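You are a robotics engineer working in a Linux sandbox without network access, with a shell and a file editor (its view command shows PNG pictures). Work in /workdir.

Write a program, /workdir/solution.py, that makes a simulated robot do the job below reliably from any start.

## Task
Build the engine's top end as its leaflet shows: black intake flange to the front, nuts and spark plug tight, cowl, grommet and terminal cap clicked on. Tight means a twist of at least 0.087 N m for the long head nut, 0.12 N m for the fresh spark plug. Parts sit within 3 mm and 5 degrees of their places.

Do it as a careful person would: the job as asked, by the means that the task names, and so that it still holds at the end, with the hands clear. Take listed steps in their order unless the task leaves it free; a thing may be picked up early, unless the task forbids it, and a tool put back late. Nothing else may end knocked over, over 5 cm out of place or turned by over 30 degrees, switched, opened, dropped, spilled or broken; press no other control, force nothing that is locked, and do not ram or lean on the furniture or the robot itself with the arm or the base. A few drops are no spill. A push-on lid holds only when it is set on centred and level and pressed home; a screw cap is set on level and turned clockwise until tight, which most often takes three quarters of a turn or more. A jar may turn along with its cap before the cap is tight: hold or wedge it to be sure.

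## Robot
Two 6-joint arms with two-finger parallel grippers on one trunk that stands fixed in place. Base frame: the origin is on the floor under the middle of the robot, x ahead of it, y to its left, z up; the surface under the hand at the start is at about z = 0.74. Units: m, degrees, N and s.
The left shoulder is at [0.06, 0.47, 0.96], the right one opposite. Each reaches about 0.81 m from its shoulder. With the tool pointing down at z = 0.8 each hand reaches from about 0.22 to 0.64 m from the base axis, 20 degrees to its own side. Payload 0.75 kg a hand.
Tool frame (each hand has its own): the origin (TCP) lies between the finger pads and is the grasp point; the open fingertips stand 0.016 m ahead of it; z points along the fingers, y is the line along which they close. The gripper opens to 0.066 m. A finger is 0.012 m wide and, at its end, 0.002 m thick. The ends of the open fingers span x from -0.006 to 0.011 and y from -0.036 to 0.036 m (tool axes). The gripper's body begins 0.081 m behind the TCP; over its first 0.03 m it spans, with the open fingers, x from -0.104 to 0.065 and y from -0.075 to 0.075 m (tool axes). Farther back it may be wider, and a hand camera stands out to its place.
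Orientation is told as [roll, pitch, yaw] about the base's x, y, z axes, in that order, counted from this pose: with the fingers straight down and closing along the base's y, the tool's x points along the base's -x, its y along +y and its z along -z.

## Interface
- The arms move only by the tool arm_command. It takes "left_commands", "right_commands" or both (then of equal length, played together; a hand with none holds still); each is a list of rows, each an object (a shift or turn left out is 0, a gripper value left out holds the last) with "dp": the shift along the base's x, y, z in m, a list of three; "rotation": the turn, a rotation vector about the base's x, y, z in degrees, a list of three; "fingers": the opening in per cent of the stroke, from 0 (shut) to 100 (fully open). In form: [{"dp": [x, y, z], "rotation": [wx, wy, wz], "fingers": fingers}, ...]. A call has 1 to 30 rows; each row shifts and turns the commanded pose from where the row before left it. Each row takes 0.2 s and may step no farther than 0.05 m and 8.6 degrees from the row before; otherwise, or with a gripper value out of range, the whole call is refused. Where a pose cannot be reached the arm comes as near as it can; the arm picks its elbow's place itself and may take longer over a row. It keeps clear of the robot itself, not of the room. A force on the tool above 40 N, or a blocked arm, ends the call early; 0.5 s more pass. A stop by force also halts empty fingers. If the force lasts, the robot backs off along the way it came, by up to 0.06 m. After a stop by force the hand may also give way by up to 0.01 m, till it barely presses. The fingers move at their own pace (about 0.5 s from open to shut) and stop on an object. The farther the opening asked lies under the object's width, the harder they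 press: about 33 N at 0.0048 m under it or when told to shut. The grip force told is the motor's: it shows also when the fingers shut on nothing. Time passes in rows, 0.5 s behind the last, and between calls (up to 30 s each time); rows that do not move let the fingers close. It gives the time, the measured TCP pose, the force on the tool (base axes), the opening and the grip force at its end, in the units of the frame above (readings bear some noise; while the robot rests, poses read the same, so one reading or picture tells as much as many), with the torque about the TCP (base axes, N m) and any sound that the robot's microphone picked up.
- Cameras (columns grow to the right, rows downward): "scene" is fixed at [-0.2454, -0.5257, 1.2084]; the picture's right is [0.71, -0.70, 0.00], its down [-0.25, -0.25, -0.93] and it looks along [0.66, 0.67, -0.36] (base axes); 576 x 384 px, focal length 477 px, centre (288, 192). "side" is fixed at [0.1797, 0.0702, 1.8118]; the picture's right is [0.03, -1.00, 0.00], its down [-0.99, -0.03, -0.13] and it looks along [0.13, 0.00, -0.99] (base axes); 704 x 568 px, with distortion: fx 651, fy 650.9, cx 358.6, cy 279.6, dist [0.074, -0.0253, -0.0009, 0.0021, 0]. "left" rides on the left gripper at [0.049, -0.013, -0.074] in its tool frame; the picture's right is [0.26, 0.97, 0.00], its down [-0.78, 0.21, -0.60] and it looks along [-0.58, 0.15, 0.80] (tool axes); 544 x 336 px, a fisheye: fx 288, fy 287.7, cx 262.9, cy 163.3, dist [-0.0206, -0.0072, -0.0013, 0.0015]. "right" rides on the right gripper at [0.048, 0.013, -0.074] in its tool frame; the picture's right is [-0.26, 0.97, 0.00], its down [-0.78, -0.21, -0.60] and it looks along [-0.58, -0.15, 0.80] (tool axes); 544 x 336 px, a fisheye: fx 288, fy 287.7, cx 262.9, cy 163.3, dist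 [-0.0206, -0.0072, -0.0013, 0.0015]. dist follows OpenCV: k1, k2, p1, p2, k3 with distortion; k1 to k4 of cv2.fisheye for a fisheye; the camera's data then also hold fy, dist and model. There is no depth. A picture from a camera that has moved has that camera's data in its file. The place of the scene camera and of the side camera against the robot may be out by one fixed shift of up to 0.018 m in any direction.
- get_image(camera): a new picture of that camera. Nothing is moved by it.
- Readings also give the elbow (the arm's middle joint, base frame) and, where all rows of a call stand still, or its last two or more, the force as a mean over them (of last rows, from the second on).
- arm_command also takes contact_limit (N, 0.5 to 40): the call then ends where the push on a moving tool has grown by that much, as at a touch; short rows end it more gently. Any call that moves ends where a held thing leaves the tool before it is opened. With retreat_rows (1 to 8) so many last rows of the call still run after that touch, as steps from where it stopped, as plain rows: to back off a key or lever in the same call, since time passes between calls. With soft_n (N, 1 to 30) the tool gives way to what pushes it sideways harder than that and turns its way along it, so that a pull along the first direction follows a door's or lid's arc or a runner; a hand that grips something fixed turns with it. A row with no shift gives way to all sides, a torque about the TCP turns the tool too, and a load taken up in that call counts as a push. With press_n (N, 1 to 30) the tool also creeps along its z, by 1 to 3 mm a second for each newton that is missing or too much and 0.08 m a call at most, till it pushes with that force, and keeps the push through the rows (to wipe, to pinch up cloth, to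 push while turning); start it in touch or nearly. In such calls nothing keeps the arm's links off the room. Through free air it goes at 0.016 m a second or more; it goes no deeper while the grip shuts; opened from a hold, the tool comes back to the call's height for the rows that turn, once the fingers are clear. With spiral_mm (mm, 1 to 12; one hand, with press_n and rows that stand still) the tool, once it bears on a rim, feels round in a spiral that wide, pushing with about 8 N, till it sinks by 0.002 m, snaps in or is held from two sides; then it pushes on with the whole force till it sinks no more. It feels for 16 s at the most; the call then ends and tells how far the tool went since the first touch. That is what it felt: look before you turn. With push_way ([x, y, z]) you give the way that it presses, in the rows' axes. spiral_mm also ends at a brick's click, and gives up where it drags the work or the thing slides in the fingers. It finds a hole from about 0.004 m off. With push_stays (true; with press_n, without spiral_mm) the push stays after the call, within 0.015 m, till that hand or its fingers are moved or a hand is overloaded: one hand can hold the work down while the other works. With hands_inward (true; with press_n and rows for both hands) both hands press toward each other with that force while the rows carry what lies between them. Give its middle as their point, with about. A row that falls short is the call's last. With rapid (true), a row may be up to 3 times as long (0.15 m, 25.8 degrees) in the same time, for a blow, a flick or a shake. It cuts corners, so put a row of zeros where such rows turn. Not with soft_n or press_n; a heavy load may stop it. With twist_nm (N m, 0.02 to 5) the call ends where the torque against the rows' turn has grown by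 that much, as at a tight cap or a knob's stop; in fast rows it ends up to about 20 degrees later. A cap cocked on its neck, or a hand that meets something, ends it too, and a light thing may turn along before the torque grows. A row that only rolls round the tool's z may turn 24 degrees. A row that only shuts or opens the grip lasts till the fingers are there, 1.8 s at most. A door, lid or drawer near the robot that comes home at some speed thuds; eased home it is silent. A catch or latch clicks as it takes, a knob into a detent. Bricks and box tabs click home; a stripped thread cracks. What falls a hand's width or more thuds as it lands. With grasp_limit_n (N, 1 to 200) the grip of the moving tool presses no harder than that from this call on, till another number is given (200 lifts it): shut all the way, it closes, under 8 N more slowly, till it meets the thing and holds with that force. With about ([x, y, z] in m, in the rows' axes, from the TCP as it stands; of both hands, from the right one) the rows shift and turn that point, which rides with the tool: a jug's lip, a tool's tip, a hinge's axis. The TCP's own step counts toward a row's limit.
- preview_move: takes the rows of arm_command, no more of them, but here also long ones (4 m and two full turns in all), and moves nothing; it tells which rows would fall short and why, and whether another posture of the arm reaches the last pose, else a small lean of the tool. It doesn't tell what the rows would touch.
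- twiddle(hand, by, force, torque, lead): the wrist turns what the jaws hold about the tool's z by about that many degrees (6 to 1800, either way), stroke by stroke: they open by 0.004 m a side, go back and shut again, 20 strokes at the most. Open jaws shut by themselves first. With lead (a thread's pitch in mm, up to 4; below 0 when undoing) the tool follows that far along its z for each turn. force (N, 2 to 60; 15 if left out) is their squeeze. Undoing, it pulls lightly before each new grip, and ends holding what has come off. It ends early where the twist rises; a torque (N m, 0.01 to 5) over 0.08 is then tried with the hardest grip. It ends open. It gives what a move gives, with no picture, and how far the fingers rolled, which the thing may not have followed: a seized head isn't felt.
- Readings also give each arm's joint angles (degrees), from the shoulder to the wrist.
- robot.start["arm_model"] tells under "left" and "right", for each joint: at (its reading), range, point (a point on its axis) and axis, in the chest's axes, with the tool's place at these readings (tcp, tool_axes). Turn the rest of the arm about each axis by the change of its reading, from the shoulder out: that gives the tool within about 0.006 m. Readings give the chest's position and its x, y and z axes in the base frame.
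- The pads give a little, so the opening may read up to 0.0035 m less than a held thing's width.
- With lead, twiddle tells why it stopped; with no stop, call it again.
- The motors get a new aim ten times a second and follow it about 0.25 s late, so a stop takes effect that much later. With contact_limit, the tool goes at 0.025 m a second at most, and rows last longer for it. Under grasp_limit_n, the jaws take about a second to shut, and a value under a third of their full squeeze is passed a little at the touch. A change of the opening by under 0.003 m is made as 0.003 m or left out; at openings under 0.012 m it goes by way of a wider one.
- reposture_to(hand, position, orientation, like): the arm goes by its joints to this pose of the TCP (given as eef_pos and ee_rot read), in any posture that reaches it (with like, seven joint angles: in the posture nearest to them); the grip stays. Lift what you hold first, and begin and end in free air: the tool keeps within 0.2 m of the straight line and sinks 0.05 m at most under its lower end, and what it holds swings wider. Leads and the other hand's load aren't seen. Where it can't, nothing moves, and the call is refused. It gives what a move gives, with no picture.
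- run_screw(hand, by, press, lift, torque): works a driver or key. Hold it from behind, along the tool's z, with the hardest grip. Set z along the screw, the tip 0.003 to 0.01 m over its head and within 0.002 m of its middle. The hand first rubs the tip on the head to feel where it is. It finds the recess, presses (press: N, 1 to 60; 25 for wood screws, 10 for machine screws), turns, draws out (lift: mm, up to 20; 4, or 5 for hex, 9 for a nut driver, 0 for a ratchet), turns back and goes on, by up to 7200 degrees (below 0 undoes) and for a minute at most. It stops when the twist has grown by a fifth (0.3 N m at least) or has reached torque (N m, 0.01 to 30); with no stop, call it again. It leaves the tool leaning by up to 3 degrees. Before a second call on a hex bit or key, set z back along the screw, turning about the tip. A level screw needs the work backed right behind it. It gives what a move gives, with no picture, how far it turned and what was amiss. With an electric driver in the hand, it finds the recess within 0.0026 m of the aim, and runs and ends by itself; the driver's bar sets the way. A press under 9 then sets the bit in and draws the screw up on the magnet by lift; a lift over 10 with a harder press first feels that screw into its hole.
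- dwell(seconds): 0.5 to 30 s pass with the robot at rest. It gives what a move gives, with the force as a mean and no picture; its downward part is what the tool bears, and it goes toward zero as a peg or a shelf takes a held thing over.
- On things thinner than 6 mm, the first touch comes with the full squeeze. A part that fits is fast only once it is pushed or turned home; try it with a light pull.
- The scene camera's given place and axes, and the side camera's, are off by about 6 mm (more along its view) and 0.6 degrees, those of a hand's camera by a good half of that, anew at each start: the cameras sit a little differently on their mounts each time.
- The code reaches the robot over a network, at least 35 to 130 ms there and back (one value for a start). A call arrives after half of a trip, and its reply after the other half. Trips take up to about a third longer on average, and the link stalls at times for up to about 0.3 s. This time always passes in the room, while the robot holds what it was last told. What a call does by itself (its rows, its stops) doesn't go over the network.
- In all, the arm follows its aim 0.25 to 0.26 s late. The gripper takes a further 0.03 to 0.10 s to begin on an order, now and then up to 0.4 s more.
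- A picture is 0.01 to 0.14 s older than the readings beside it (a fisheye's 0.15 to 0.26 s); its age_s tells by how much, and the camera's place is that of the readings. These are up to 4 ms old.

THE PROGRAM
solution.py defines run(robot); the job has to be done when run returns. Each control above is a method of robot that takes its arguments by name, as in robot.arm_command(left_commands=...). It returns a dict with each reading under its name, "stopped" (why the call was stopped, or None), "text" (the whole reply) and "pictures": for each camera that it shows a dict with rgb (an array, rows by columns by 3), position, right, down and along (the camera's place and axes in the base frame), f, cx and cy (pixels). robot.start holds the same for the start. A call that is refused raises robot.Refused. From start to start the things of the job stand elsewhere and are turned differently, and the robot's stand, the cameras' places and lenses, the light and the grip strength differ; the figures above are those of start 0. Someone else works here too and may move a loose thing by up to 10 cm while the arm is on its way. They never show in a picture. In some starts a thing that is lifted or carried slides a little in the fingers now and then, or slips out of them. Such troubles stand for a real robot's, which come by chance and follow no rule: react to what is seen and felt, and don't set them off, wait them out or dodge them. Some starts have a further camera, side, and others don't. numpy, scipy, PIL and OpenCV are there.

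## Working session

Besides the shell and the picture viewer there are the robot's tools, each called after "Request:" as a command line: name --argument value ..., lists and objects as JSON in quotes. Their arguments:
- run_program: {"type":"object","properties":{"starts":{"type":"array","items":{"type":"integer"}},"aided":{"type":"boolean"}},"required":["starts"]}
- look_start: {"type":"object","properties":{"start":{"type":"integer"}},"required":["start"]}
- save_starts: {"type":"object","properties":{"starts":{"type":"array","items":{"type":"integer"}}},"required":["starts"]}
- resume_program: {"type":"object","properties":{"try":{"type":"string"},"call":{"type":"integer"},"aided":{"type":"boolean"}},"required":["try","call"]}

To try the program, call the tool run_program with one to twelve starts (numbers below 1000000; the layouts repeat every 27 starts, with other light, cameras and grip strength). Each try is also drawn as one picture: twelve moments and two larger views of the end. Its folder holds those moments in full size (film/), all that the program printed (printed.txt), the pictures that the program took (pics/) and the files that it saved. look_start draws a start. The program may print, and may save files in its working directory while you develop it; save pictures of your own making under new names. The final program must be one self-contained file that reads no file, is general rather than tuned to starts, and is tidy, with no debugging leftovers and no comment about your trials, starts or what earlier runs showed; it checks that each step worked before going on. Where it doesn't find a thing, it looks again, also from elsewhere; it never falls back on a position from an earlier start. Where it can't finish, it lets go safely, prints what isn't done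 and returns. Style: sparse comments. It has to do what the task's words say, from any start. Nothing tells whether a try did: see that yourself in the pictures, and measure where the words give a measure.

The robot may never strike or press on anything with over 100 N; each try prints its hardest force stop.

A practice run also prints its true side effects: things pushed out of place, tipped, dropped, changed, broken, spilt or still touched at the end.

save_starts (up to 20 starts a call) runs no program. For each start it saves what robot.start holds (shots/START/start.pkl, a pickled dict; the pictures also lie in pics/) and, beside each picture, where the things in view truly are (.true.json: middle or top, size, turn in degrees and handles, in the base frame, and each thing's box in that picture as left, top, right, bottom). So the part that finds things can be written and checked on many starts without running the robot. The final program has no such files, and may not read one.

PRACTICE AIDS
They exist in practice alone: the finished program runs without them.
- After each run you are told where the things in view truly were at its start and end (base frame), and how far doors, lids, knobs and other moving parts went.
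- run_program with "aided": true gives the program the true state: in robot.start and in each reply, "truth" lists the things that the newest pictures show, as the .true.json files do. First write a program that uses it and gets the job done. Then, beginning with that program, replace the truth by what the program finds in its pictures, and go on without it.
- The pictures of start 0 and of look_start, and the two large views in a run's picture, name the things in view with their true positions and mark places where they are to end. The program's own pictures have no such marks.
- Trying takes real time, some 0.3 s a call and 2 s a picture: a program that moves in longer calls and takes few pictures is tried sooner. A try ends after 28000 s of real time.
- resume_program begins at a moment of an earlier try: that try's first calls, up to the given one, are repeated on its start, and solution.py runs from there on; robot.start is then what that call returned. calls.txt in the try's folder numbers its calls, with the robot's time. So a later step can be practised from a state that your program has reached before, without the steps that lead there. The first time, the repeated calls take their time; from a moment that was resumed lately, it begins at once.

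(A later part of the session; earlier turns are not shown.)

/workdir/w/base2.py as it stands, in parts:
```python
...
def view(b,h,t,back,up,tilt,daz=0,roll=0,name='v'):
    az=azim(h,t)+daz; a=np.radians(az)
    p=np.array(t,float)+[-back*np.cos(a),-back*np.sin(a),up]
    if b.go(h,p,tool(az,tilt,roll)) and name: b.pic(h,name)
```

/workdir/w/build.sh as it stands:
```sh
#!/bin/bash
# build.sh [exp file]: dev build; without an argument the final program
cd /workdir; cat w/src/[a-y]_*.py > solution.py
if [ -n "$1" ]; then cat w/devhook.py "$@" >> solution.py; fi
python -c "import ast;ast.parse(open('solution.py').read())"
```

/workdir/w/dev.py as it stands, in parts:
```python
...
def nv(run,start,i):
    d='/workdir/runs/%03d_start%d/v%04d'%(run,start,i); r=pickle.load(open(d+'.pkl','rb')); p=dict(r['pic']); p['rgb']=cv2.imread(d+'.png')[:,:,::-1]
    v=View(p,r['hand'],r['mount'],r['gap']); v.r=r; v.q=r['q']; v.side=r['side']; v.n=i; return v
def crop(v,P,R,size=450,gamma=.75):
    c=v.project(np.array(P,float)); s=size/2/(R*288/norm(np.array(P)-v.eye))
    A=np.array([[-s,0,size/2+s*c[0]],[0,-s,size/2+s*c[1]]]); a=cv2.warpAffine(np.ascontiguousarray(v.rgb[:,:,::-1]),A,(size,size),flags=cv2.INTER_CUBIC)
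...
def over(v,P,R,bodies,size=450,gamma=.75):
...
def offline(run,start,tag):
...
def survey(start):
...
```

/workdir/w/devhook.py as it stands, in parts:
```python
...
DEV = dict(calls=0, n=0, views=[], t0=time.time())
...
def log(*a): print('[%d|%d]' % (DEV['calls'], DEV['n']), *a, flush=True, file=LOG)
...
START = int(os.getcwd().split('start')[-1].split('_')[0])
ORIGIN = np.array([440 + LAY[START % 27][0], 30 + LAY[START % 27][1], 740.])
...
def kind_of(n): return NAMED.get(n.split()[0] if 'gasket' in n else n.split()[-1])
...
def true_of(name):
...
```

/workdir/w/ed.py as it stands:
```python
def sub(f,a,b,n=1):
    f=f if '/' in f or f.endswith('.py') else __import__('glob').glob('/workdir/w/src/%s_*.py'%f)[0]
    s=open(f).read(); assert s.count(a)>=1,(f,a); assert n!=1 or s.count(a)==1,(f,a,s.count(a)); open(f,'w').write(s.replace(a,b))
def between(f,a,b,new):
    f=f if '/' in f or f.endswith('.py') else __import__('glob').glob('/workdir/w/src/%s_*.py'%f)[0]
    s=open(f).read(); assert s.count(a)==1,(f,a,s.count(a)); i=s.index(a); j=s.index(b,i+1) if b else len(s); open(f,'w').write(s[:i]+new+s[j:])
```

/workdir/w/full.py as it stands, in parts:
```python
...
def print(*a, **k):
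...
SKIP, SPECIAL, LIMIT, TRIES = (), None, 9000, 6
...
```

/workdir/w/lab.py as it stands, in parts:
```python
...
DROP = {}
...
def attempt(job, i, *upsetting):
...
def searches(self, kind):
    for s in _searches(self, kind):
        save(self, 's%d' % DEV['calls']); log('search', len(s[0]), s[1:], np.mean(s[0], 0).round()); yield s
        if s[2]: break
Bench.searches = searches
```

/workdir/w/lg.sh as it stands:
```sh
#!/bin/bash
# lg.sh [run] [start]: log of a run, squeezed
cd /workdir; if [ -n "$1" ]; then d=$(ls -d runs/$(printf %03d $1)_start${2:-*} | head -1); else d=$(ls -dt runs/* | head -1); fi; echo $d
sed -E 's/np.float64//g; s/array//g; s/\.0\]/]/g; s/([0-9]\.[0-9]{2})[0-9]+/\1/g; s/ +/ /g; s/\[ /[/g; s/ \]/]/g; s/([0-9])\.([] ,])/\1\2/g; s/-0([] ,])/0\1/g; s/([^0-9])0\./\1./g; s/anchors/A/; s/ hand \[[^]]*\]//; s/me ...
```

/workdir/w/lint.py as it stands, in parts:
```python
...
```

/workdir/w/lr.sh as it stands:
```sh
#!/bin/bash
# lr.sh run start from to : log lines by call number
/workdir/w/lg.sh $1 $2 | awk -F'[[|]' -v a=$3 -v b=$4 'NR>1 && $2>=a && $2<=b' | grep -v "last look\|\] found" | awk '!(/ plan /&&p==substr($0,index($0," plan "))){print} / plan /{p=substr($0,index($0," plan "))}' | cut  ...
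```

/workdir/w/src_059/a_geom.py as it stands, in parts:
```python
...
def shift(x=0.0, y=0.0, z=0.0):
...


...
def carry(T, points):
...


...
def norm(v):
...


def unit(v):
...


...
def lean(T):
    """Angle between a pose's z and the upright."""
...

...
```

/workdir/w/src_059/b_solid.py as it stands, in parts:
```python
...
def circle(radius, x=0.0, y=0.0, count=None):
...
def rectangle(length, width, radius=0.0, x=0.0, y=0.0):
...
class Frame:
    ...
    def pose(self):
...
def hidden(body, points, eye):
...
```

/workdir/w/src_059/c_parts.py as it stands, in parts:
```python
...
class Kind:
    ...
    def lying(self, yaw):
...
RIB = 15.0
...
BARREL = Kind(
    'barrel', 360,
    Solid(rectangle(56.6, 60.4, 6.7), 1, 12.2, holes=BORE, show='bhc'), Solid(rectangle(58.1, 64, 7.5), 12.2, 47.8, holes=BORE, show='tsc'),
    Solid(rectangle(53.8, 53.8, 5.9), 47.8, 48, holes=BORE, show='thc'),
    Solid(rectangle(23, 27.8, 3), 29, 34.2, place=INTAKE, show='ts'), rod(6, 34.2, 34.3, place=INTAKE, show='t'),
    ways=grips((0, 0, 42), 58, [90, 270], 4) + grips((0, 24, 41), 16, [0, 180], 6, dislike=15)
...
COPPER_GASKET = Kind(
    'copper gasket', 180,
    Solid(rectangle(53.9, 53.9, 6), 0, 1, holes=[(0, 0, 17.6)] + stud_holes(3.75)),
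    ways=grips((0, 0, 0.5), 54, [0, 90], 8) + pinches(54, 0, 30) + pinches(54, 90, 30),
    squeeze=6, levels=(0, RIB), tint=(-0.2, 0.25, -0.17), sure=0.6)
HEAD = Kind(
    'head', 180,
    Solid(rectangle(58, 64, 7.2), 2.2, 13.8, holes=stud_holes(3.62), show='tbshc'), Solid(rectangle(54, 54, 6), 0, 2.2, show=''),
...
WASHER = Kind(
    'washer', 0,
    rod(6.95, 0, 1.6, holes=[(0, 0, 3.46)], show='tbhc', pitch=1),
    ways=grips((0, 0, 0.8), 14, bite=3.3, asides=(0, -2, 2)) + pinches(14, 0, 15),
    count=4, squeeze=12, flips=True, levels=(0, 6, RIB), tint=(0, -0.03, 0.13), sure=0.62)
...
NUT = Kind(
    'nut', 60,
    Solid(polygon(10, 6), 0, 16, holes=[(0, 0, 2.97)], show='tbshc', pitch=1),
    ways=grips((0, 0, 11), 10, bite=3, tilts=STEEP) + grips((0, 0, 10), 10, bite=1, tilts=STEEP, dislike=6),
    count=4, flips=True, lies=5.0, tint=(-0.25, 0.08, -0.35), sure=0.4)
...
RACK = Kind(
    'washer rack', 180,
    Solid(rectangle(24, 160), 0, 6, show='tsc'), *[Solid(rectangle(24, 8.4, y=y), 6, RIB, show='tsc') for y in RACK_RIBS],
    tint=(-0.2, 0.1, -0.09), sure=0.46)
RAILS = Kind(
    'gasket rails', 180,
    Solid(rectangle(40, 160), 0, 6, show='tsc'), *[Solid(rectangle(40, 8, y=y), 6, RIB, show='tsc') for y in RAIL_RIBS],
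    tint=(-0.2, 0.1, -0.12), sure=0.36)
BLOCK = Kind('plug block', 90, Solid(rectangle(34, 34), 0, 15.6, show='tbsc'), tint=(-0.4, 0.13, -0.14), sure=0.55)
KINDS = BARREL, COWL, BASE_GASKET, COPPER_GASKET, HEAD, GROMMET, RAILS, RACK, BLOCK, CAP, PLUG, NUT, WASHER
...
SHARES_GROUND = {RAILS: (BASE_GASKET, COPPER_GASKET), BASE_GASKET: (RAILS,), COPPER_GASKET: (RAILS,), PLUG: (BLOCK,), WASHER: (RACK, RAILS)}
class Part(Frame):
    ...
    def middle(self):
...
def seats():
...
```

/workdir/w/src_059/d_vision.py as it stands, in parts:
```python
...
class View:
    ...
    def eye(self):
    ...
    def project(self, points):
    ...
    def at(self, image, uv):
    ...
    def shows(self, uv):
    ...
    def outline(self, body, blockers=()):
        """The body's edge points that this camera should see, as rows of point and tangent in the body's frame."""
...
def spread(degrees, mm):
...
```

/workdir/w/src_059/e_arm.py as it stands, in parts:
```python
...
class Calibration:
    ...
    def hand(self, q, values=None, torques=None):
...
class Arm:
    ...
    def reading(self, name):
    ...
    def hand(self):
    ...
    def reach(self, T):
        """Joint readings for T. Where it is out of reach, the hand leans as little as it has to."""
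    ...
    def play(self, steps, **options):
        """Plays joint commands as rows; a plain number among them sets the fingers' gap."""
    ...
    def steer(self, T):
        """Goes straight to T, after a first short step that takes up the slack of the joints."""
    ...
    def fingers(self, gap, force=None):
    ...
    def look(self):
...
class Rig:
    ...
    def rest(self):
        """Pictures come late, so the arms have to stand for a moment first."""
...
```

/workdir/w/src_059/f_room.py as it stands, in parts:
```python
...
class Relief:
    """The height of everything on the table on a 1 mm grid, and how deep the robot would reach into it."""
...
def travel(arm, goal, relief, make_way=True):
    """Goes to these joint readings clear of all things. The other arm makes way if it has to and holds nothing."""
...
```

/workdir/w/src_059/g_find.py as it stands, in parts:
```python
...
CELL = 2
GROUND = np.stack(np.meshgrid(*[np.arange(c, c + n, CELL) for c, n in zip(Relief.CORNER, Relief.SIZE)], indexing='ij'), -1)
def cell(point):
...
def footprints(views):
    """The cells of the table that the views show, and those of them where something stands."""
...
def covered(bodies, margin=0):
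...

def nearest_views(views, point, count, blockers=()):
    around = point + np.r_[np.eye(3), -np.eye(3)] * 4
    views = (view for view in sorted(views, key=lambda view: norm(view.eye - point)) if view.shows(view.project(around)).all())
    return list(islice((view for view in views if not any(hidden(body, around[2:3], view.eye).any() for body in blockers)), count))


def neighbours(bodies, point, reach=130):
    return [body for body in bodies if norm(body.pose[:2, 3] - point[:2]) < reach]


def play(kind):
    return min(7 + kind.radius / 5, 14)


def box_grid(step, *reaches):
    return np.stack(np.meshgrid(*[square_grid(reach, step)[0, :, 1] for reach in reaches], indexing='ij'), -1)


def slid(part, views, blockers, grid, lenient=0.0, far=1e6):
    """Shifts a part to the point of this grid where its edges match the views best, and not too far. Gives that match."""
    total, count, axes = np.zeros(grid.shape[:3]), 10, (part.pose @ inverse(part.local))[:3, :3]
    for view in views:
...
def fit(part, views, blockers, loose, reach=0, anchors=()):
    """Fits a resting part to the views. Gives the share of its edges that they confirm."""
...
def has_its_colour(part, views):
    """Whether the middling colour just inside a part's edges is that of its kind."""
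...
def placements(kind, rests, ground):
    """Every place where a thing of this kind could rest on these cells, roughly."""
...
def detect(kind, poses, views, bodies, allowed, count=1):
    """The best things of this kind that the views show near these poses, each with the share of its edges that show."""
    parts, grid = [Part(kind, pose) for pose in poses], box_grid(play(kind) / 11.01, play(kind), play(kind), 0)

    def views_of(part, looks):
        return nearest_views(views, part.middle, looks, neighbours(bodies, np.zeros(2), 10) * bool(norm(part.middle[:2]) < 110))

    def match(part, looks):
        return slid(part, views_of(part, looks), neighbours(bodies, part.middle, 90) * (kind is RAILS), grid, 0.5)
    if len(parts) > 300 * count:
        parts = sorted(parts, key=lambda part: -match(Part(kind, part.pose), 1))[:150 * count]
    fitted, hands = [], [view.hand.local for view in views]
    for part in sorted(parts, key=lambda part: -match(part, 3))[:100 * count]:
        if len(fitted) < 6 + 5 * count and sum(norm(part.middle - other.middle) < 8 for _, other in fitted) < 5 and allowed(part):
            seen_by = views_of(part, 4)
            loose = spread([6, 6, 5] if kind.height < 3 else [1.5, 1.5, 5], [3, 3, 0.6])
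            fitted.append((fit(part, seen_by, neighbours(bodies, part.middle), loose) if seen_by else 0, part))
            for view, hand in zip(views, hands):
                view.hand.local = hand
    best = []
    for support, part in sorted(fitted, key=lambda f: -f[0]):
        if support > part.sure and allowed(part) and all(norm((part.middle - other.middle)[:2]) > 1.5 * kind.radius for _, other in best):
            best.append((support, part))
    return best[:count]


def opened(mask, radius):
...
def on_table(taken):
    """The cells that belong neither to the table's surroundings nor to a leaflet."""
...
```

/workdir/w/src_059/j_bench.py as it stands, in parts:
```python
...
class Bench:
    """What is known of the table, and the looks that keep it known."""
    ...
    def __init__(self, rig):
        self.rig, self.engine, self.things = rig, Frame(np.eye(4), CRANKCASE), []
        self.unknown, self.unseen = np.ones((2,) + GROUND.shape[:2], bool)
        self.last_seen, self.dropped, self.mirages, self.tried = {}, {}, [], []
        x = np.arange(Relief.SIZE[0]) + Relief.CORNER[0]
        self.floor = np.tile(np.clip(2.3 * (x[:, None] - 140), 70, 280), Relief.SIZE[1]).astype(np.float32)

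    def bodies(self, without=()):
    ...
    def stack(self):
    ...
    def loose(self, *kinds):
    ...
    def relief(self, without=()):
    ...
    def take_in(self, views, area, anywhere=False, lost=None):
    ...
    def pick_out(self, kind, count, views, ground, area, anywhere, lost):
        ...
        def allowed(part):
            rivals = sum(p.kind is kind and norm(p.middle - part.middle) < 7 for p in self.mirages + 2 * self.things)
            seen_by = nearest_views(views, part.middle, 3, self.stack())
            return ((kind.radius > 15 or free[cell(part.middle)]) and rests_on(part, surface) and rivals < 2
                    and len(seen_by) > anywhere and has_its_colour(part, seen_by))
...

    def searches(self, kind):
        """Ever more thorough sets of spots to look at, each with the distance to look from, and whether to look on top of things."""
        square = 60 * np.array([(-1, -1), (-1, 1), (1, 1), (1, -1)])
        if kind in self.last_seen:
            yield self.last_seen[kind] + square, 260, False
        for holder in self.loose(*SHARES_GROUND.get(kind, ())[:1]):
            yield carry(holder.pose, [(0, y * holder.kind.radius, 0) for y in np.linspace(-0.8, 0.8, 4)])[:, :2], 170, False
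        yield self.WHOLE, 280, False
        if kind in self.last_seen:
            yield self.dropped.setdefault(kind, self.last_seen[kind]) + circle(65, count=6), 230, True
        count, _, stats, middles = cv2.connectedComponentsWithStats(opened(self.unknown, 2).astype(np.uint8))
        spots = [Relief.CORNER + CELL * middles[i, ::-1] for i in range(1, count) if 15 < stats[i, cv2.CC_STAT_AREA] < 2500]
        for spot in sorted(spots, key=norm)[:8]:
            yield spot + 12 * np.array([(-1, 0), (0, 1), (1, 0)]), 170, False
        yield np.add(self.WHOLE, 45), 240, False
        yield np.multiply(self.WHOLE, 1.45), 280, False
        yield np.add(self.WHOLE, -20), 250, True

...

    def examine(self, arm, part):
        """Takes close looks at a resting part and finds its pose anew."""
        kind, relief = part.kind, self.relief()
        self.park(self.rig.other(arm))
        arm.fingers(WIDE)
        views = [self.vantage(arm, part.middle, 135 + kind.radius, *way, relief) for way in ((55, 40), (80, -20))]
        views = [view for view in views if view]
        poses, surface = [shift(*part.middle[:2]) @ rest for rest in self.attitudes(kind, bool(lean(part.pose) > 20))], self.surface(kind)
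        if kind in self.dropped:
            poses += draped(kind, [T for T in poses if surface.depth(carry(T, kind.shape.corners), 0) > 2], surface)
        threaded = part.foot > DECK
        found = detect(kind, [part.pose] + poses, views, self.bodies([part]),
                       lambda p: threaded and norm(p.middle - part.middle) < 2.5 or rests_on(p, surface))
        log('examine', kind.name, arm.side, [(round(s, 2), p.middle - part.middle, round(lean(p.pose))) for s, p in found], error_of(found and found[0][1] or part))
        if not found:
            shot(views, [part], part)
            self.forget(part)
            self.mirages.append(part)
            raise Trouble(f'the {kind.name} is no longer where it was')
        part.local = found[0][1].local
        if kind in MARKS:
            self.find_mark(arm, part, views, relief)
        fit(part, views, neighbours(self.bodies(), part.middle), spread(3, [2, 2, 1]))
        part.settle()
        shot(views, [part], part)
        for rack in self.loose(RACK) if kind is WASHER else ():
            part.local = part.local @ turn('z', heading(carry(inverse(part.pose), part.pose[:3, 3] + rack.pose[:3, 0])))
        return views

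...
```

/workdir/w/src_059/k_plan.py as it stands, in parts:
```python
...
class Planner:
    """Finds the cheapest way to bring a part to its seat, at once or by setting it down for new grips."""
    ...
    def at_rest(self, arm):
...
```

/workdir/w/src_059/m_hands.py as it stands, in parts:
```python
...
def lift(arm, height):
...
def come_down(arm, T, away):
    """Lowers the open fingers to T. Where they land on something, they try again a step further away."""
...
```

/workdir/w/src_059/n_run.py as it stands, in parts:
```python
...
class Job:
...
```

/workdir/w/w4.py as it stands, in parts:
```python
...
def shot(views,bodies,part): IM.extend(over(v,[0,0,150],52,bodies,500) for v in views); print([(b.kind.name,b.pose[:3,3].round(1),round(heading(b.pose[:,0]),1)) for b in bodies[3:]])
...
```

```bash
cd /workdir; cat > w/v1.py <<'E'
exec(open('w/dev.py').read())
b=offline(59,515,'c188'); V=[nv(59,515,i) for i in range(28,45)]
for v in V: v.hand.local=getattr(b.rig,v.side).calibration.hand(v.q)
P=np.array([-9,-302,5.]); seen,taken=footprints(V); area=np.min([norm(GROUND-s) for s in b.WHOLE],0)<140
unknown=np.where(seen,taken,True)&~covered([b.engine],6); ot=on_table(unknown)
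im=np.stack([taken*255,ot*120,area*90],-1).astype(np.uint8); im=cv2.resize(im,None,fx=2,fy=2,interpolation=0); c=cell(P); cv2.circle(im,(int(c[1]*2),int(c[0]*2)),18,(255,255,255),1)
ims=[crop(v,P,60,280)[0] for v in sorted(V,key=lambda v:norm(v.eye-P))[:4]]
cv2.imwrite('w/m.png',np.r_[im[100:700],np.concatenate(ims,1)]); print(taken[c],ot[c],area[c])
E
OMP_NUM_THREADS=1 python w/v1.py
```

```text
True True True
```

View /workdir/w/m.png

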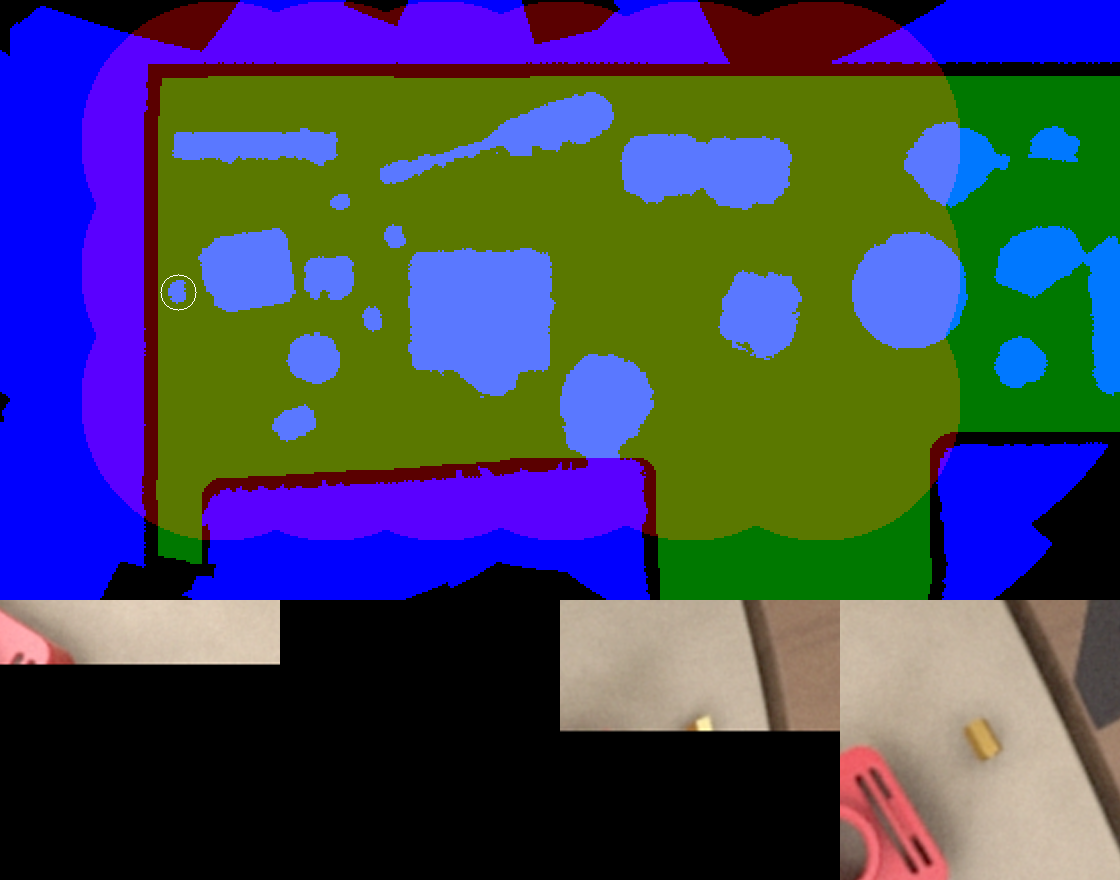

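```bash
cd /workdir; cat > w/v2.py <<'E'
exec(open('w/v1.py').read().split("im=np.stack")[0])
print([(p.kind.name,p.middle.round()) for p in b.things if norm(p.middle-P)<90])
ground=taken&area&ot; free=ground&~covered(b.bodies(),4)
poses=list(placements(NUT,NUT.rests,free)); near=[T for T in poses if norm(Part(NUT,T).middle-P)<15]; print(len(poses),len(near))
nvw=nearest_views(V,P,5); print([(v.n,round(norm(v.eye-P)),v.project(P).round()) for v in nvw])
f=detect(NUT,near,V,b.bodies(),lambda p:True); print([(s,p.middle,lean(p.pose),has_its_colour(p,nvw[:3])) for s,p in f])
T=shift(-9,-302)@NUT.lying(1); p=Part(NUT,T); print(fit(p,nvw[:4],[],spread([1.5,1.5,5],[3,3,.6])),p.middle, has_its_colour(p,nvw[:3]))
for v in nvw:
    e=v.outline(p); Pp=carry(p.pose,e[:,:3]); side=unit(np.cross(Pp-v.eye,e[:,3:]@p.pose[:3,:3].T)); Pp=np.r_[Pp+1.5*side,Pp-1.5*side]
    print(v.n,np.median(v.at(v.tints,v.project(Pp[hidden(p,Pp+60*unit(Pp-v.eye),v.eye)])),0))
cv2.imwrite('w/m.png',np.concatenate([over(v,P,25,[p],280) for v in nvw],1))
E
OMP_NUM_THREADS=1 python w/v2.py
```

```text
[('cowl', array([ -34., -229.,   21.]))]
2390 18
[(40, 281, array([223., 114.])), (33, 543, array([168., 257.]))]
[(np.float64(0.7272727272727273), array([  -9.65, -302.85,    4.86]), np.float64(88.93824396476167), np.True_)]
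0.4924812030075188 [  -8.52 -302.85    5.04] True
40 [-0.22  0.09 -0.47]
33 [-0.81  1.1   0.16]
```

View /workdir/w/m.png

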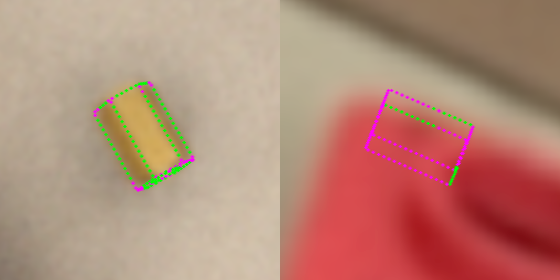

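```bash
cd /workdir; w/lr.sh 59 504 1765 1800 190; echo; w/lr.sh 59 505 1740 1801 190; echo; w/lr.sh 59 509 1725 1759 190; echo; grep -h -A12 "=== deliver 14" runs/05[579]*/log.txt | grep "\] gap" | cut -d' ' -f3-7 | tr '\n' ';'; cat w/slips.py | head -20; python w/slips.py 59
```

```text
[1774|245] check cowl .81 [-.3 -.6 -.1] lean .7 TRUE[0 1 158] err[-.1 -.8 -.4] yaw 0 tilt 0
[1774|245] === deliver 14 grommet t=2702 real 4510
[1774|245] plan grommet right cost 10 direct 10 pick 10 way 15 w 41.8 end 0 tilt 30 
[1783|247] examine grommet right [((.93), ([-.16, .05, -.37]), 1)] TRUE[114 -100 7] err[.2 0 -.5] tilt 0
[1796|248] land 2 [-.5 -.2 -.9] [.7 .2 0] q2 61 lively 5.8 F [-6 -3 2]
[1797|248] gap 38.1 for 41.8 force 2.0 miss [.7 .3 -.4]
[1799|248] STOP reposture_to stopped (right hand): the held thing left the tool; the commanded pose is now the Md one []
[1799|248] TROUBLE the grommet slipped from the fingers 

[1749|245] check cowl .78 [-.1 .3 .6] lean .2 TRUE[0 0 158] err[.5 .2 .3] yaw 0 tilt 0
[1749|245] === deliver 14 grommet t=2677 real 4412
[1749|245] plan grommet right cost 10 direct 10 pick 10 way 15 w 41.8 end 0 tilt 30 
[1758|247] examine grommet right [((.95), ([-.86, -.55, -.1]), 0)] TRUE[48 -164 7] err[-.2 -.3 -.5] tilt 0
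[1758|247] plan grommet right cost 11 direct 11 pick 10 way 15 w 41.8 end 0 tilt 30 
[1768|248] land 0 [.7 -.1 .3] [-.2 -.3 -.6] q2 82 lively 5.6 F [-2 -3 1]
[1769|248] gap 37.7 for 41.8 force 2.7 miss [-.3 -.3 -1]
[1770|248] STOP reposture_to stopped (right hand): the held thing left the tool; the commanded pose is now the Md one []
[1770|248] TROUBLE the grommet slipped from the fingers 
[1774|248] === deliver 14 grommet t=2704 real 4433
[1791|252] plan grommet right cost 10 direct 10 pick 10 way 15 w 41.8 end 0 tilt 30 
[1800|254] examine grommet right [] TRUE[-14 -238 7] err[63.1 74.4 -.1] tilt 0
[1800|254] TROUBLE the grommet is no longer where it was 
[1800|254] === deliver 14 grommet t=2736 real 4458

[1733|245] check cowl .79 [.2 -.1 .1] lean .0 yaw -1 TRUE[0 0 158] err[-.2 .2 -.2] tilt 0
[1733|245] === deliver 14 grommet t=2792 real 4891
[1733|245] plan grommet right cost 4 direct 4 pick 4 way 12 w 41.8 end 0 tilt 12 
[1742|247] examine grommet right [((.89), ([-1.28, -.13, -.3]), 0)] TRUE[120 -176 7] err[-.4 .4 -.8] tilt 0
[1754|248] land 1 [-.2 0 .2] [.4 -.3 -.2] q2 72 lively 5.6 F [-6 -3 0]
[1755|248] gap 31.5 for 41.8 force 10.2 miss [1.1 1.3 .7]
[1758|248] TROUBLE the fingers missed the grommet 
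[1758|248] === deliver 14 grommet t=2821 real 4914

38.2 for 41.8 force 2.3;37.1 for 41.8 force 2.6;37.7 for 41.8 force 2.7;37.7 for 41.8 force 2.3;37.6 for 41.8 force 3.0;37.2 for 41.8 force 2.2;37.4 for 41.8 force 2.6;37.3 for 41.8 force 3.1;35.1 for 39.0 force 3.7;38.0 for 41.8 force 1.5;38.1 for 41.8 force 2.0;37.1 for 41.8 force 3.4;37.7 for 41.8 force 2.7;38.1 for 41.8 force 3.2;37.7 for 41.8 force 3.3;37.1 for 41.8 force 2.2;37.8 for 41.8 force 3.5;31.5 for 41.8 force 10.2;38.0 for 41.8 force 2.2;38.0 for 41.8 force 2.6;37.7 for 41.8 force 2.9;37.6 for 41.8 force 2.7;37.3 for 41.8 force 3.1;38.0 for 41.8 force 2.9;import sys,glob,re; sys.path.insert(0,'/workdir/w')
from tc import *
run=int(sys.argv[1])
for d in sorted(glob.glob('/workdir/runs/%03d_start*'%run)):
    s=int(d.split('start')[-1]); T={e['call']:e for e in trace(run,s)}; g=None
    for l in open(d+'/log.txt'):
        m=re.match(r'\[(\d+)\|',l)
        if not m: continue
        c=int(m[1])
        if ' gap ' in l and ' for ' in l: g=c
        if 'slipped' in l:
            e=T[c]; p=T[max(k for k in T if k<c)]; f=lambda e:(e['hand']@[3,0,16.75,1])[:3].round().astype(int)
            print(s,c,l.split()[3],'+%d'%(c-g),e['name'][:3],len(e['rows']),f(p),'->',f(e),'gap %.1f->%.1f'%(p['gap'],e['gap']),str(e['stopped'])[8:18])
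504 1799 grommet +2 rep 0 [116 -99  10] -> [118 -97  17] gap 38.1->38.1 (right han
505 1770 grommet +1 rep 0 [  49 -165    7] -> [  50 -164    7] gap 37.7->37.8 (right han
530 2073 cowl +3 arm 26 [ -93 -105   61] -> [ -92 -104   67] gap 36.6->0.0 in row 1 (
```

```bash
cd /workdir; w/lr.sh 59 530 490 631 200 | cut -c1-200 | head -40; echo;  w/lr.sh 59 530 1765 1806 190;  w/lr.sh 59 530 2040 2090 190
```

```text
[490|105] M .55/219 .64/225 A .70 .74 grip [-1 .3 .3 .2 .4 .3] at [0 -.1 132.6] lean 1.9 gap 21.9 F [5 -4 -2] TRUE[0 -1 147] err[-.2 .5 -.8] yaw 1 tilt 1
[498|107] check head .65 [0 -.5 .4] lean .3 yaw 180 TRUE[0 -1 147] err[-.1 .4 -.7] yaw 1 tilt 0
[498|107] === deliver 4 washer t=614 real 943
[498|107] plan washer right cost 37 direct 37 pick 27 way 19 w 14 end 8 tilt 54 
[509|109] examine washer right [((.9), ([-.03, -.15, -.01]), 2)] TRUE[-155 -159 16] err[-.7 -.3 -.1] tilt 0
[521|110] land 1 [-.2 .4 .5] [.1 0 -.4] q2 108 lively 5.4 F [-1 -2 2]
[522|110] gap 13.5 for 14 force 9.9 miss [.1 .3 -.6]
[527|110] watch [200 30 -98 -40] 61
[532|112] M .77/56 .48/66 A .70 .54 grip [1.2 11.7 -2 .4 .1 -.1] at [20.3 20.8 175.2] lean 11.5 gap 13.5 F [-4 -3 -1] TRUE[20 21 176] err[.4 -.1 0] tilt 0
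[537|114] M .66/58 .44/61 A .49 .62 grip [.4 -.1 -.6 0 .3 .2] at [20.2 19.5 164.7] lean 1.6 gap 13.5 F [7 4 -2] TRUE[20 19 165] err[.2 .6 .5] tilt 10
[537|114] hover 0
[546|114] land 3 [-.2 .9 2.4] [1.3 1.3 5.8] q2 52 lively 4.8 F [0 0 5]
[549|116] M .81/16 .48/64 A .56 .57 grip [-.4 4.5 .7 .9 -.8 -.8] at [21 20 158.4] lean 6.1 gap 13.5 F [1 0 5] TRUE[21 21 160] err[0 -.9 -.8] tilt 10
[550|116] hover 1
[559|116] land 3 [.7 -.6 3.3] [1.8 .9 10.2] q2 60 lively 2.9 F [-5 -7 8]
[562|118] M .00/0 .57/51 A .52 .57 grip [-.5 -29.1 .7 .4 .1 .8] at [22.2 22.4 163.1] lean 35.7 gap 13.5 F [-4 -6 9] TRUE[22 22 165] err[-.1 .1 -1.3] tilt 22
[563|118] hover 2
[563|118] REFUSED the robot refused: it found no way there; nothing moved [42 61 31 7 34 -3]
[564|118] STOP arm_command None ["right hand out of reach, approached as far as the arm can: row 1 (row 1: the arm can't take that pose from this posture; short by .00 m and 3.0 degrees)"]
[564|118] REFUSED the robot refused: it found no way there; nothing moved [43 63 28 5 37 -2]
[565|118] REFUSED the robot refused: it found no way there; nothing moved [42 60 32 7 35 -3]
[566|118] REFUSED the robot refused: it found no way there; nothing moved [43 62 28 5 38 -2]
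[567|118] REFUSED the robot refused: it found no way there; nothing moved [42 60 32 7 35 -3]
[568|118] REFUSED the robot refused: it found no way there; nothing moved [43 62 28 5 38 -2]
[569|118] REFUSED the robot refused: it found no way there; nothing moved [42 60 32 7 35 -3]
[570|118] REFUSED the robot refused: it found no way there; nothing moved [43 62 28 5 38 -2]
[571|118] REFUSED the robot refused: it found no way there; nothing moved [43 64 25 3 41 -1]
[572|118] STOP arm_command None ["right hand out of reach, approached as far as the arm can: row 1 (row 1: the arm can't take that pose from this posture; short by .00 m and 1.0 degrees)"]
[572|118] land 3 [-.7 2.3 1.4] [-1 2.3 8.8] q2 25 lively 5.2 F [1 2 5]
[575|120] M .37/27 .49/61 A .44 .58 grip [1 15.1 -1.2 -.1 .3 .1] at [18.1 21.7 161.3] lean 14.0 gap 13.5 F [2 1 5] TRUE[18 22 163] err[0 -.4 -1] tilt 15
[576|120] hover 3
[585|120] land 3 [-.4 .1 -.1] [0 .3 2.8] q2 40 lively 5.6 F [-6 -5 1]
[588|122] M .90/10 .55/60 A .52 .56 grip [.7 11.6 -1.4 -.2 .3 -.3] at [21.2 20.9 155.8] lean 11.5 gap 12.9 F [-6 -4 2] TRUE[21 20 157] err[.3 1 -.4] tilt 5
[590|122] hover 4
[595|122] land 1 [0 -.4 -.2] [1.5 .5 6.8] q2 53 lively 5.0 F [2 1 7]
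[598|124] M .78/60 .59/56 A .46 .58 grip [1.2 -2.6 -2.6 -.9 1 .2] at [20.4 21.8 159.8] lean 1.4 gap 13.2 F [2 1 5] TRUE[20 20 160] err[.4 1.8 .6] tilt 7
[599|124] hover 5
[606|124] land 2 [.4 .3 -.6] [1.3 1.3 7.1] q2 53 lively 5.0 F [-1 -1 5]
[609|126] M .73/33 .53/55 A .54 .62 grip [-1.1 .6 2.5 .5 -.6 -.2] at [21.9 19.9 159.2] lean 3.0 gap 12.9 F [0 0 6] TRUE[22 19 160] err[0 .9 0] tilt 8
[610|126] hover 6

[1769|248] check nut .72 [0 0 .1] lean .3 yaw -16 TRUE[20 -20 156] err[0 0 0] yaw 1 tilt 180
[1769|248] === deliver 12 spark plug t=2820 real 6489
[1769|248] plan spark plug right cost 181 direct 181 pick 156 way 32 w 19.0 end 2 tilt 54 
[1778|250] examine spark plug right [((.74), ([-.09, -.13, -.48]), 90)] TRUE[-35 -179 9] err[0 -.2 .3] tilt 90
[1778|250] plan spark plug right cost 212 direct 212 pick 186 way 32 w 19.0 end 2 tilt 54 
[1788|251] land 0 [.3 .5 .7] [1.1 -.3 2.1] q2 95 lively 5.7 F [-4 -3 5]
[1791|251] land 0 [.1 .4 -.2] [.8 -.1 2.3] q2 95 lively 5.7 F [-5 -3 5]
[1792|251] gap .0 for 19.0 force 26.3 miss [2.6 -.2 1.8]
[1796|251] TROUBLE the fingers missed the spark plug 
[1796|251] === deliver 12 spark plug t=2859 real 6522
[1796|251] plan spark plug right cost 229 direct 229 pick 203 way 32 w 19.0 end 2 tilt 54 
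[1805|253] examine spark plug right [] TRUE[-7 -177 9] err[-28.2 -2.4 .4] tilt 90
[1805|253] TROUBLE the spark plug is no longer where it was 
[1805|253] === deliver 12 spark plug t=2874 real 6536
[2040|279] M .75/221 A .80 grip [.6 -.1 -.6 -.2 -.2 -1] at [-95.7 -103.7 21.8] lean .8 gap 36.9 F [-5 -5 0] TRUE[-95 -104 44] err[-.7 .6 -.7] yaw 1 tilt 1
[2043|279] land 0 [-.2 -.4 -1.2] [-.7 1.2 .9] q2 48 lively 5.4 F [-5 -5 0]
[2043|279] set down [.1 -.2 .1 -.7 1.2 -.1] F [-5 -5 0]
[2047|279] === deliver 13 cowl t=3275 real 7584
[2047|279] plan cowl left cost 17 direct 17 pick 17 way 206 w 37.6 end 0 tilt 42 
[2058|281] examine cowl left [((.78), ([.75, -1.04, -1.27]), 0)] TRUE[-95 -103 21] err[.5 -.4 -.8] tilt 0
[2069|282] land 1 [-.6 0 .7] [-.8 -.5 .5] q2 59 lively 6.0 F [-4 6 2]
[2070|282] gap 35.7 for 37.6 force 33.0 miss [1.2 -.9 1.4]
[2073|282] STOP arm_command stopped in row 1 (left hand): the held thing left the tool; the commanded pose is now the Md one []
[2073|282] TROUBLE the cowl slipped from the fingers 
[2077|282] LATE
```

```bash
cd /workdir/w; cat > e10.py <<'E'
from ed import *
between('g', "def nearest_views(", "def play(kind)", '''def neighbours(bodies, point, reach=130):
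    return [body for body in bodies if norm(body.pose[:2, 3] - point[:2]) < reach]


def views_of(part, views, bodies, count):
    """The nearest views that show the middle of a part. Only the engine can hide a big one."""
    point = part.middle
    around = point + np.r_[np.eye(3), -np.eye(3)] * 4
    blockers = neighbours(bodies if part.kind.radius < 15 else neighbours(bodies, np.zeros(2), 10), point, 110)
    views = (view for view in sorted(views, key=lambda view: norm(view.eye - point)) if view.shows(view.project(around)).all())
    views = list(islice((view for view in views if not any(hidden(body, around[2:3], view.eye).any() for body in blockers)), count))
    return [view for view in views if norm(view.eye - point) < 1.6 * norm(views[0].eye - point) + 30]


''')
sub('g', '''    def views_of(part, looks):
        return nearest_views(views, part.middle, looks, neighbours(bodies, np.zeros(2), 10) * bool(norm(part.middle[:2]) < 110))

''', '')
sub('g', "slid(part, views_of(part, looks),", "slid(part, views_of(part, views, bodies, looks),")
sub('g', "seen_by = views_of(part, 4)", "seen_by = views_of(part, views, bodies, 4)")
sub('j', "nearest_views(views, part.middle, 3, self.stack())", "views_of(part, views, self.bodies(), 3)")
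sub('c', '''    squeeze=6, levels=(0, RIB), tint=(-0.2, 0.25, -0.17), sure=0.6)
''', '''    squeeze=6, levels=(0, RIB), tint=(-0.2, 0.25, -0.17), sure=0.6)
COPPER_GASKET.rests = [rest for rest in COPPER_GASKET.rests if abs(rest[0, 0]) > 0.68]  # it is square, and goes on turned as it lies
''')
between('j', "    def searches(self, kind):", "    def examine(", '''    def leftovers(self, kind, count):
        """Close looks at the unknown patches of the table that come nearest to a part's size."""
        _, _, stats, middles = cv2.connectedComponentsWithStats(opened(self.unknown & on_table(self.unknown), 2).astype(np.uint8))
        misfit = np.abs(np.log(stats[:, cv2.CC_STAT_AREA] / covered([Part(kind, kind.rests[-1])], 4).sum()))
        for i in np.argsort(misfit)[:min(count, (misfit < 2).sum())]:
            yield Relief.CORNER + CELL * middles[i, ::-1] + circle(12, count=3), 170, False

    def searches(self, kind):
        """Ever more thorough sets of spots to look at, each with the distance to look from, and whether to look on top of things."""
        for holder in self.loose(*SHARES_GROUND.get(kind, ())[:1]):
            yield carry(holder.pose, [(0, y * holder.kind.radius, 0) for y in np.linspace(-0.8, 0.8, 4)])[:, :2], 170, False
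        yield from self.leftovers(kind, 2)
        yield np.add(self.WHOLE, (10, -25)), 280, False
        if kind in self.last_seen:
            yield self.dropped.setdefault(kind, self.last_seen[kind]) + circle(65, count=6), 230, True
        yield from self.leftovers(kind, 8)
        yield np.add(self.WHOLE, 45), 240, False
        yield np.multiply(self.WHOLE, 1.45), 280, False
        yield np.add(self.WHOLE, -20), 250, True

    def find(self, kind):
        """The loose parts of a kind, searched for where none is known. After a false find, the search goes on."""
        if kind in self.last_seen and not self.loose(kind):
            self.survey(self.last_seen[kind] + rectangle(120, 120), 260, False, kind)
        for search in () if self.loose(kind) else self.hunts.setdefault(kind, self.searches(kind)):
            self.survey(*search, kind)
            if self.loose(kind):
                break
        return self.loose(kind)

''')
sub('j', "self.last_seen, self.dropped, self.mirages, self.tried = {}, {}, [], []", "self.last_seen, self.dropped, self.hunts, self.mirages, self.tried = {}, {}, {}, [], []")
sub('j', '''        part.local = found[0][1].local
''', '''        part.local = found[0][1].local
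        self.hunts.pop(kind, None)
''')
E
python e10.py; cd ..; grep -n nearest_views w/src/*; cat > w/u5.py <<'E'
# u5.py k n : survey check on the k-th of n shares of all full runs
exec(open('w/dev.py').read())
cv2.setNumThreads(1)
D=[d for d in sorted(glob.glob('runs/0[5-9][0-9]_start*')) if int(d[5:8])>=55]
D=D[int(sys.argv[1])::int(sys.argv[2])] if len(sys.argv)==3 and int(sys.argv[2])<9 else [d for d in D if d.split('start')[-1] in sys.argv[1:]]
for d in D:
    run,start=int(d[5:8]),int(d.split('start')[-1]); C=[int(os.path.basename(f)[1:-6]) for f in glob.glob(d+'/c*.state')]
    if not C or min(C)>260: continue
    b=offline(run,start,'c%d'%min(C)); V=[]; i=DEV['n']-1
    for side in 'right','left':
        while (v:=nv(run,start,i)).side==side: V.insert(0,v); i-=1
    for v in V: v.hand.local=getattr(b.rig,v.side).calibration.hand(v.q)
    T={tuple(t['centre']):t for v in V for t in v.r['truth'] if kind_of(t['name'])}
    b.things=[]; b.unknown[:]=True; b.unseen[:]=True; L={}; log=lambda *a:L.update({a[1]:a[2]}); t0=time.time(); out=''
    b.take_in(V,np.min([norm(GROUND - spot) for spot in b.WHOLE], 0) < 140)
    for t in T.values():
        k=kind_of(t['name']); P=np.array(t['centre'])*1e3-ORIGIN; c=[p for p in b.things if p.kind is k]; p=min(c,key=lambda p:norm(P-p.middle)) if c else None
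        if abs(P[1])<400 and (p is None or norm(P-p.middle)>3.5+3*(k is BARREL)): out+=' | %s %s %s'%(t['name'],P.round(),'none' if p is None else (p.middle-P).round())
    for k,P in (RACK,(-155,-225)),(BLOCK,(-25,-150)),(RAILS,(-135,225)):
        if not any(p.kind is k and norm(p.middle[:2]-P)<3.5 for p in b.things): out+=' | '+k.name
    low=sorted((f[0]-k.sure,k.name) for k in KINDS for f in L[k.name] if not(k is WASHER and f[2]>20))[0]
    print(run,start,'L%d'%(start%27),len(V),len(b.things),'%.0fs'%(time.time()-t0),'%.2f %s'%low,out,flush=True)
E
export OMP_NUM_THREADS=1; (timeout 560 python w/u5.py 515 506 530 510 520 522 504 505 > /tmp/a.txt 2>&1 &  timeout 560 python w/u5.py 507 508 509 512 327 328 336 342 > /tmp/b.txt 2>&1; wait); cat /tmp/a.txt /tmp/b.txt
```

```text
59 504 L18 17 19 41s 0.24 washer rack 
59 505 L19 17 19 37s 0.23 washer rack 
59 506 L20 17 19 41s 0.18 gasket rails 
59 510 L24 17 19 36s 0.14 spark plug  | fresh spark plug [ -25. -150.   27.] [ 1.  0. -3.]
59 515 L2 17 19 45s 0.14 spark plug 
59 520 L7 17 19 43s 0.19 plug block 
59 522 L9 17 19 40s 0.16 plug block 
59 530 L17 17 19 45s 0.12 gasket rails 
58 327 L3 17 19 42s 0.14 nut 
58 328 L4 17 19 40s 0.09 washer rack 
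58 336 L12 17 19 46s 0.18 plug block 
58 342 L18 17 19 40s 0.23 washer rack 
59 507 L21 17 19 43s 0.23 plug block 
59 508 L22 17 19 38s 0.13 nut 
59 509 L23 17 19 38s 0.20 plug block 
59 512 L26 17 19 39s 0.20 gasket rails 
```

```bash
cd /workdir; cat > w/b60.py <<'E'


LIMIT = 2300; TRIES = 9
_loose = Bench.loose
Bench.loose = lambda self, *kinds: [p for p in _loose(self, *kinds) if not getattr(p, 'veiled', 0)]
def grommet_lab(job, k):
    bench, seat, arm = job.bench, job.seats[14], job.rig.right; kind = seat.kind
    V = [(37.8, 10), (0, 4), (35.8, 5), (35.8, 10), (0, 6), (34.8, 4), (36.3, 200), (0, 3)]
    for j in range(40):
        if time.time() - DEV['t0'] > LIMIT: break
        gap, limit = V[(j + 3 * k) % len(V)]
        try:
            part = bench.find(kind)[0]; views = bench.examine(arm, part); relief = bench.relief(); pl = Planner(bench, part, seat); way = (15, 12, 13)[j % 3]
            T = part.pose @ kind.twins[pl.at_rest(arm)[:, way].argmin()] @ kind.tools[way]
            travel(arm, arm.reach(shift(z=25) @ T), relief); arm.fingers(50); arm.steer(shift(z=11) @ T); come_down(arm, T, np.zeros(2))
            arm.fingers(gap, limit); g = [(arm.gap, float(arm.reading('grip_force')))]
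            for h in 25, -25:
                try: lift(arm, h)
                except Trouble: g.append((0, 0))
                g.append((arm.gap, float(arm.reading('grip_force'))))
                if h > 0: shot([arm.look()], [], part); up = true_of('grommet')
            log('GRIP', gap, limit, way, np.round(g, 1).tolist(), up)
            arm.fingers(50); lift(arm, 30)
        except Trouble as trouble: log('TROUBLE', trouble)
def SPECIAL(job):
    k = [540, 541, 552, 544, 546, 553, 557, 561, 542, 549, 560, 564].index(START); bench = job.bench
    for i, seat in enumerate(job.seats[1:12], 1):
        d = 1.5 if i < 3 else 2.5; seat.z -= d; seat.pose[2, 3] -= d; seat.drop += d * (i > 3)
    if k < 1: return grommet_lab(job, k)
    attempt(job, 1)
    if k < 4:
        Job.TRIES = 20; DROP[COPPER_GASKET] = list(np.roll([0.2, 0.45, 0.7], k)); attempt(job, 2)
        return grommet_lab(job, k)
    attempt(job, 3)
    for j in range(4):
        seat = job.seats[(4 if k < 8 else 8) + j]; rest = _loose(bench, seat.kind)
        for p in rest: p.veiled = p is not min(rest, key=lambda p: -p.foot if k < 8 else min(lean(p.pose), 180 - lean(p.pose)))
        DROP[seat.kind] = [0.12 + 0.8 * ((4 * j + k % 4) * 7 % 16) / 16]
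        attempt(job, job.seats.index(seat))
E
sed -i 's/        if s\[2\]: break/        if s[1] == 240: break/' w/lab.py
w/build.sh w/full.py w/lab.py w/b60.py && python w/lint.py; export OMP_NUM_THREADS=1
nohup nice python w/u5.py 0 1 > /tmp/u5.txt 2>&1 &
```

```text
unused: ['TRACE', 'run', 'shots']
unused local shot {'P', 'ims'}
unused local secure {'seat'}
unused local grommet_lab {'views'}
```

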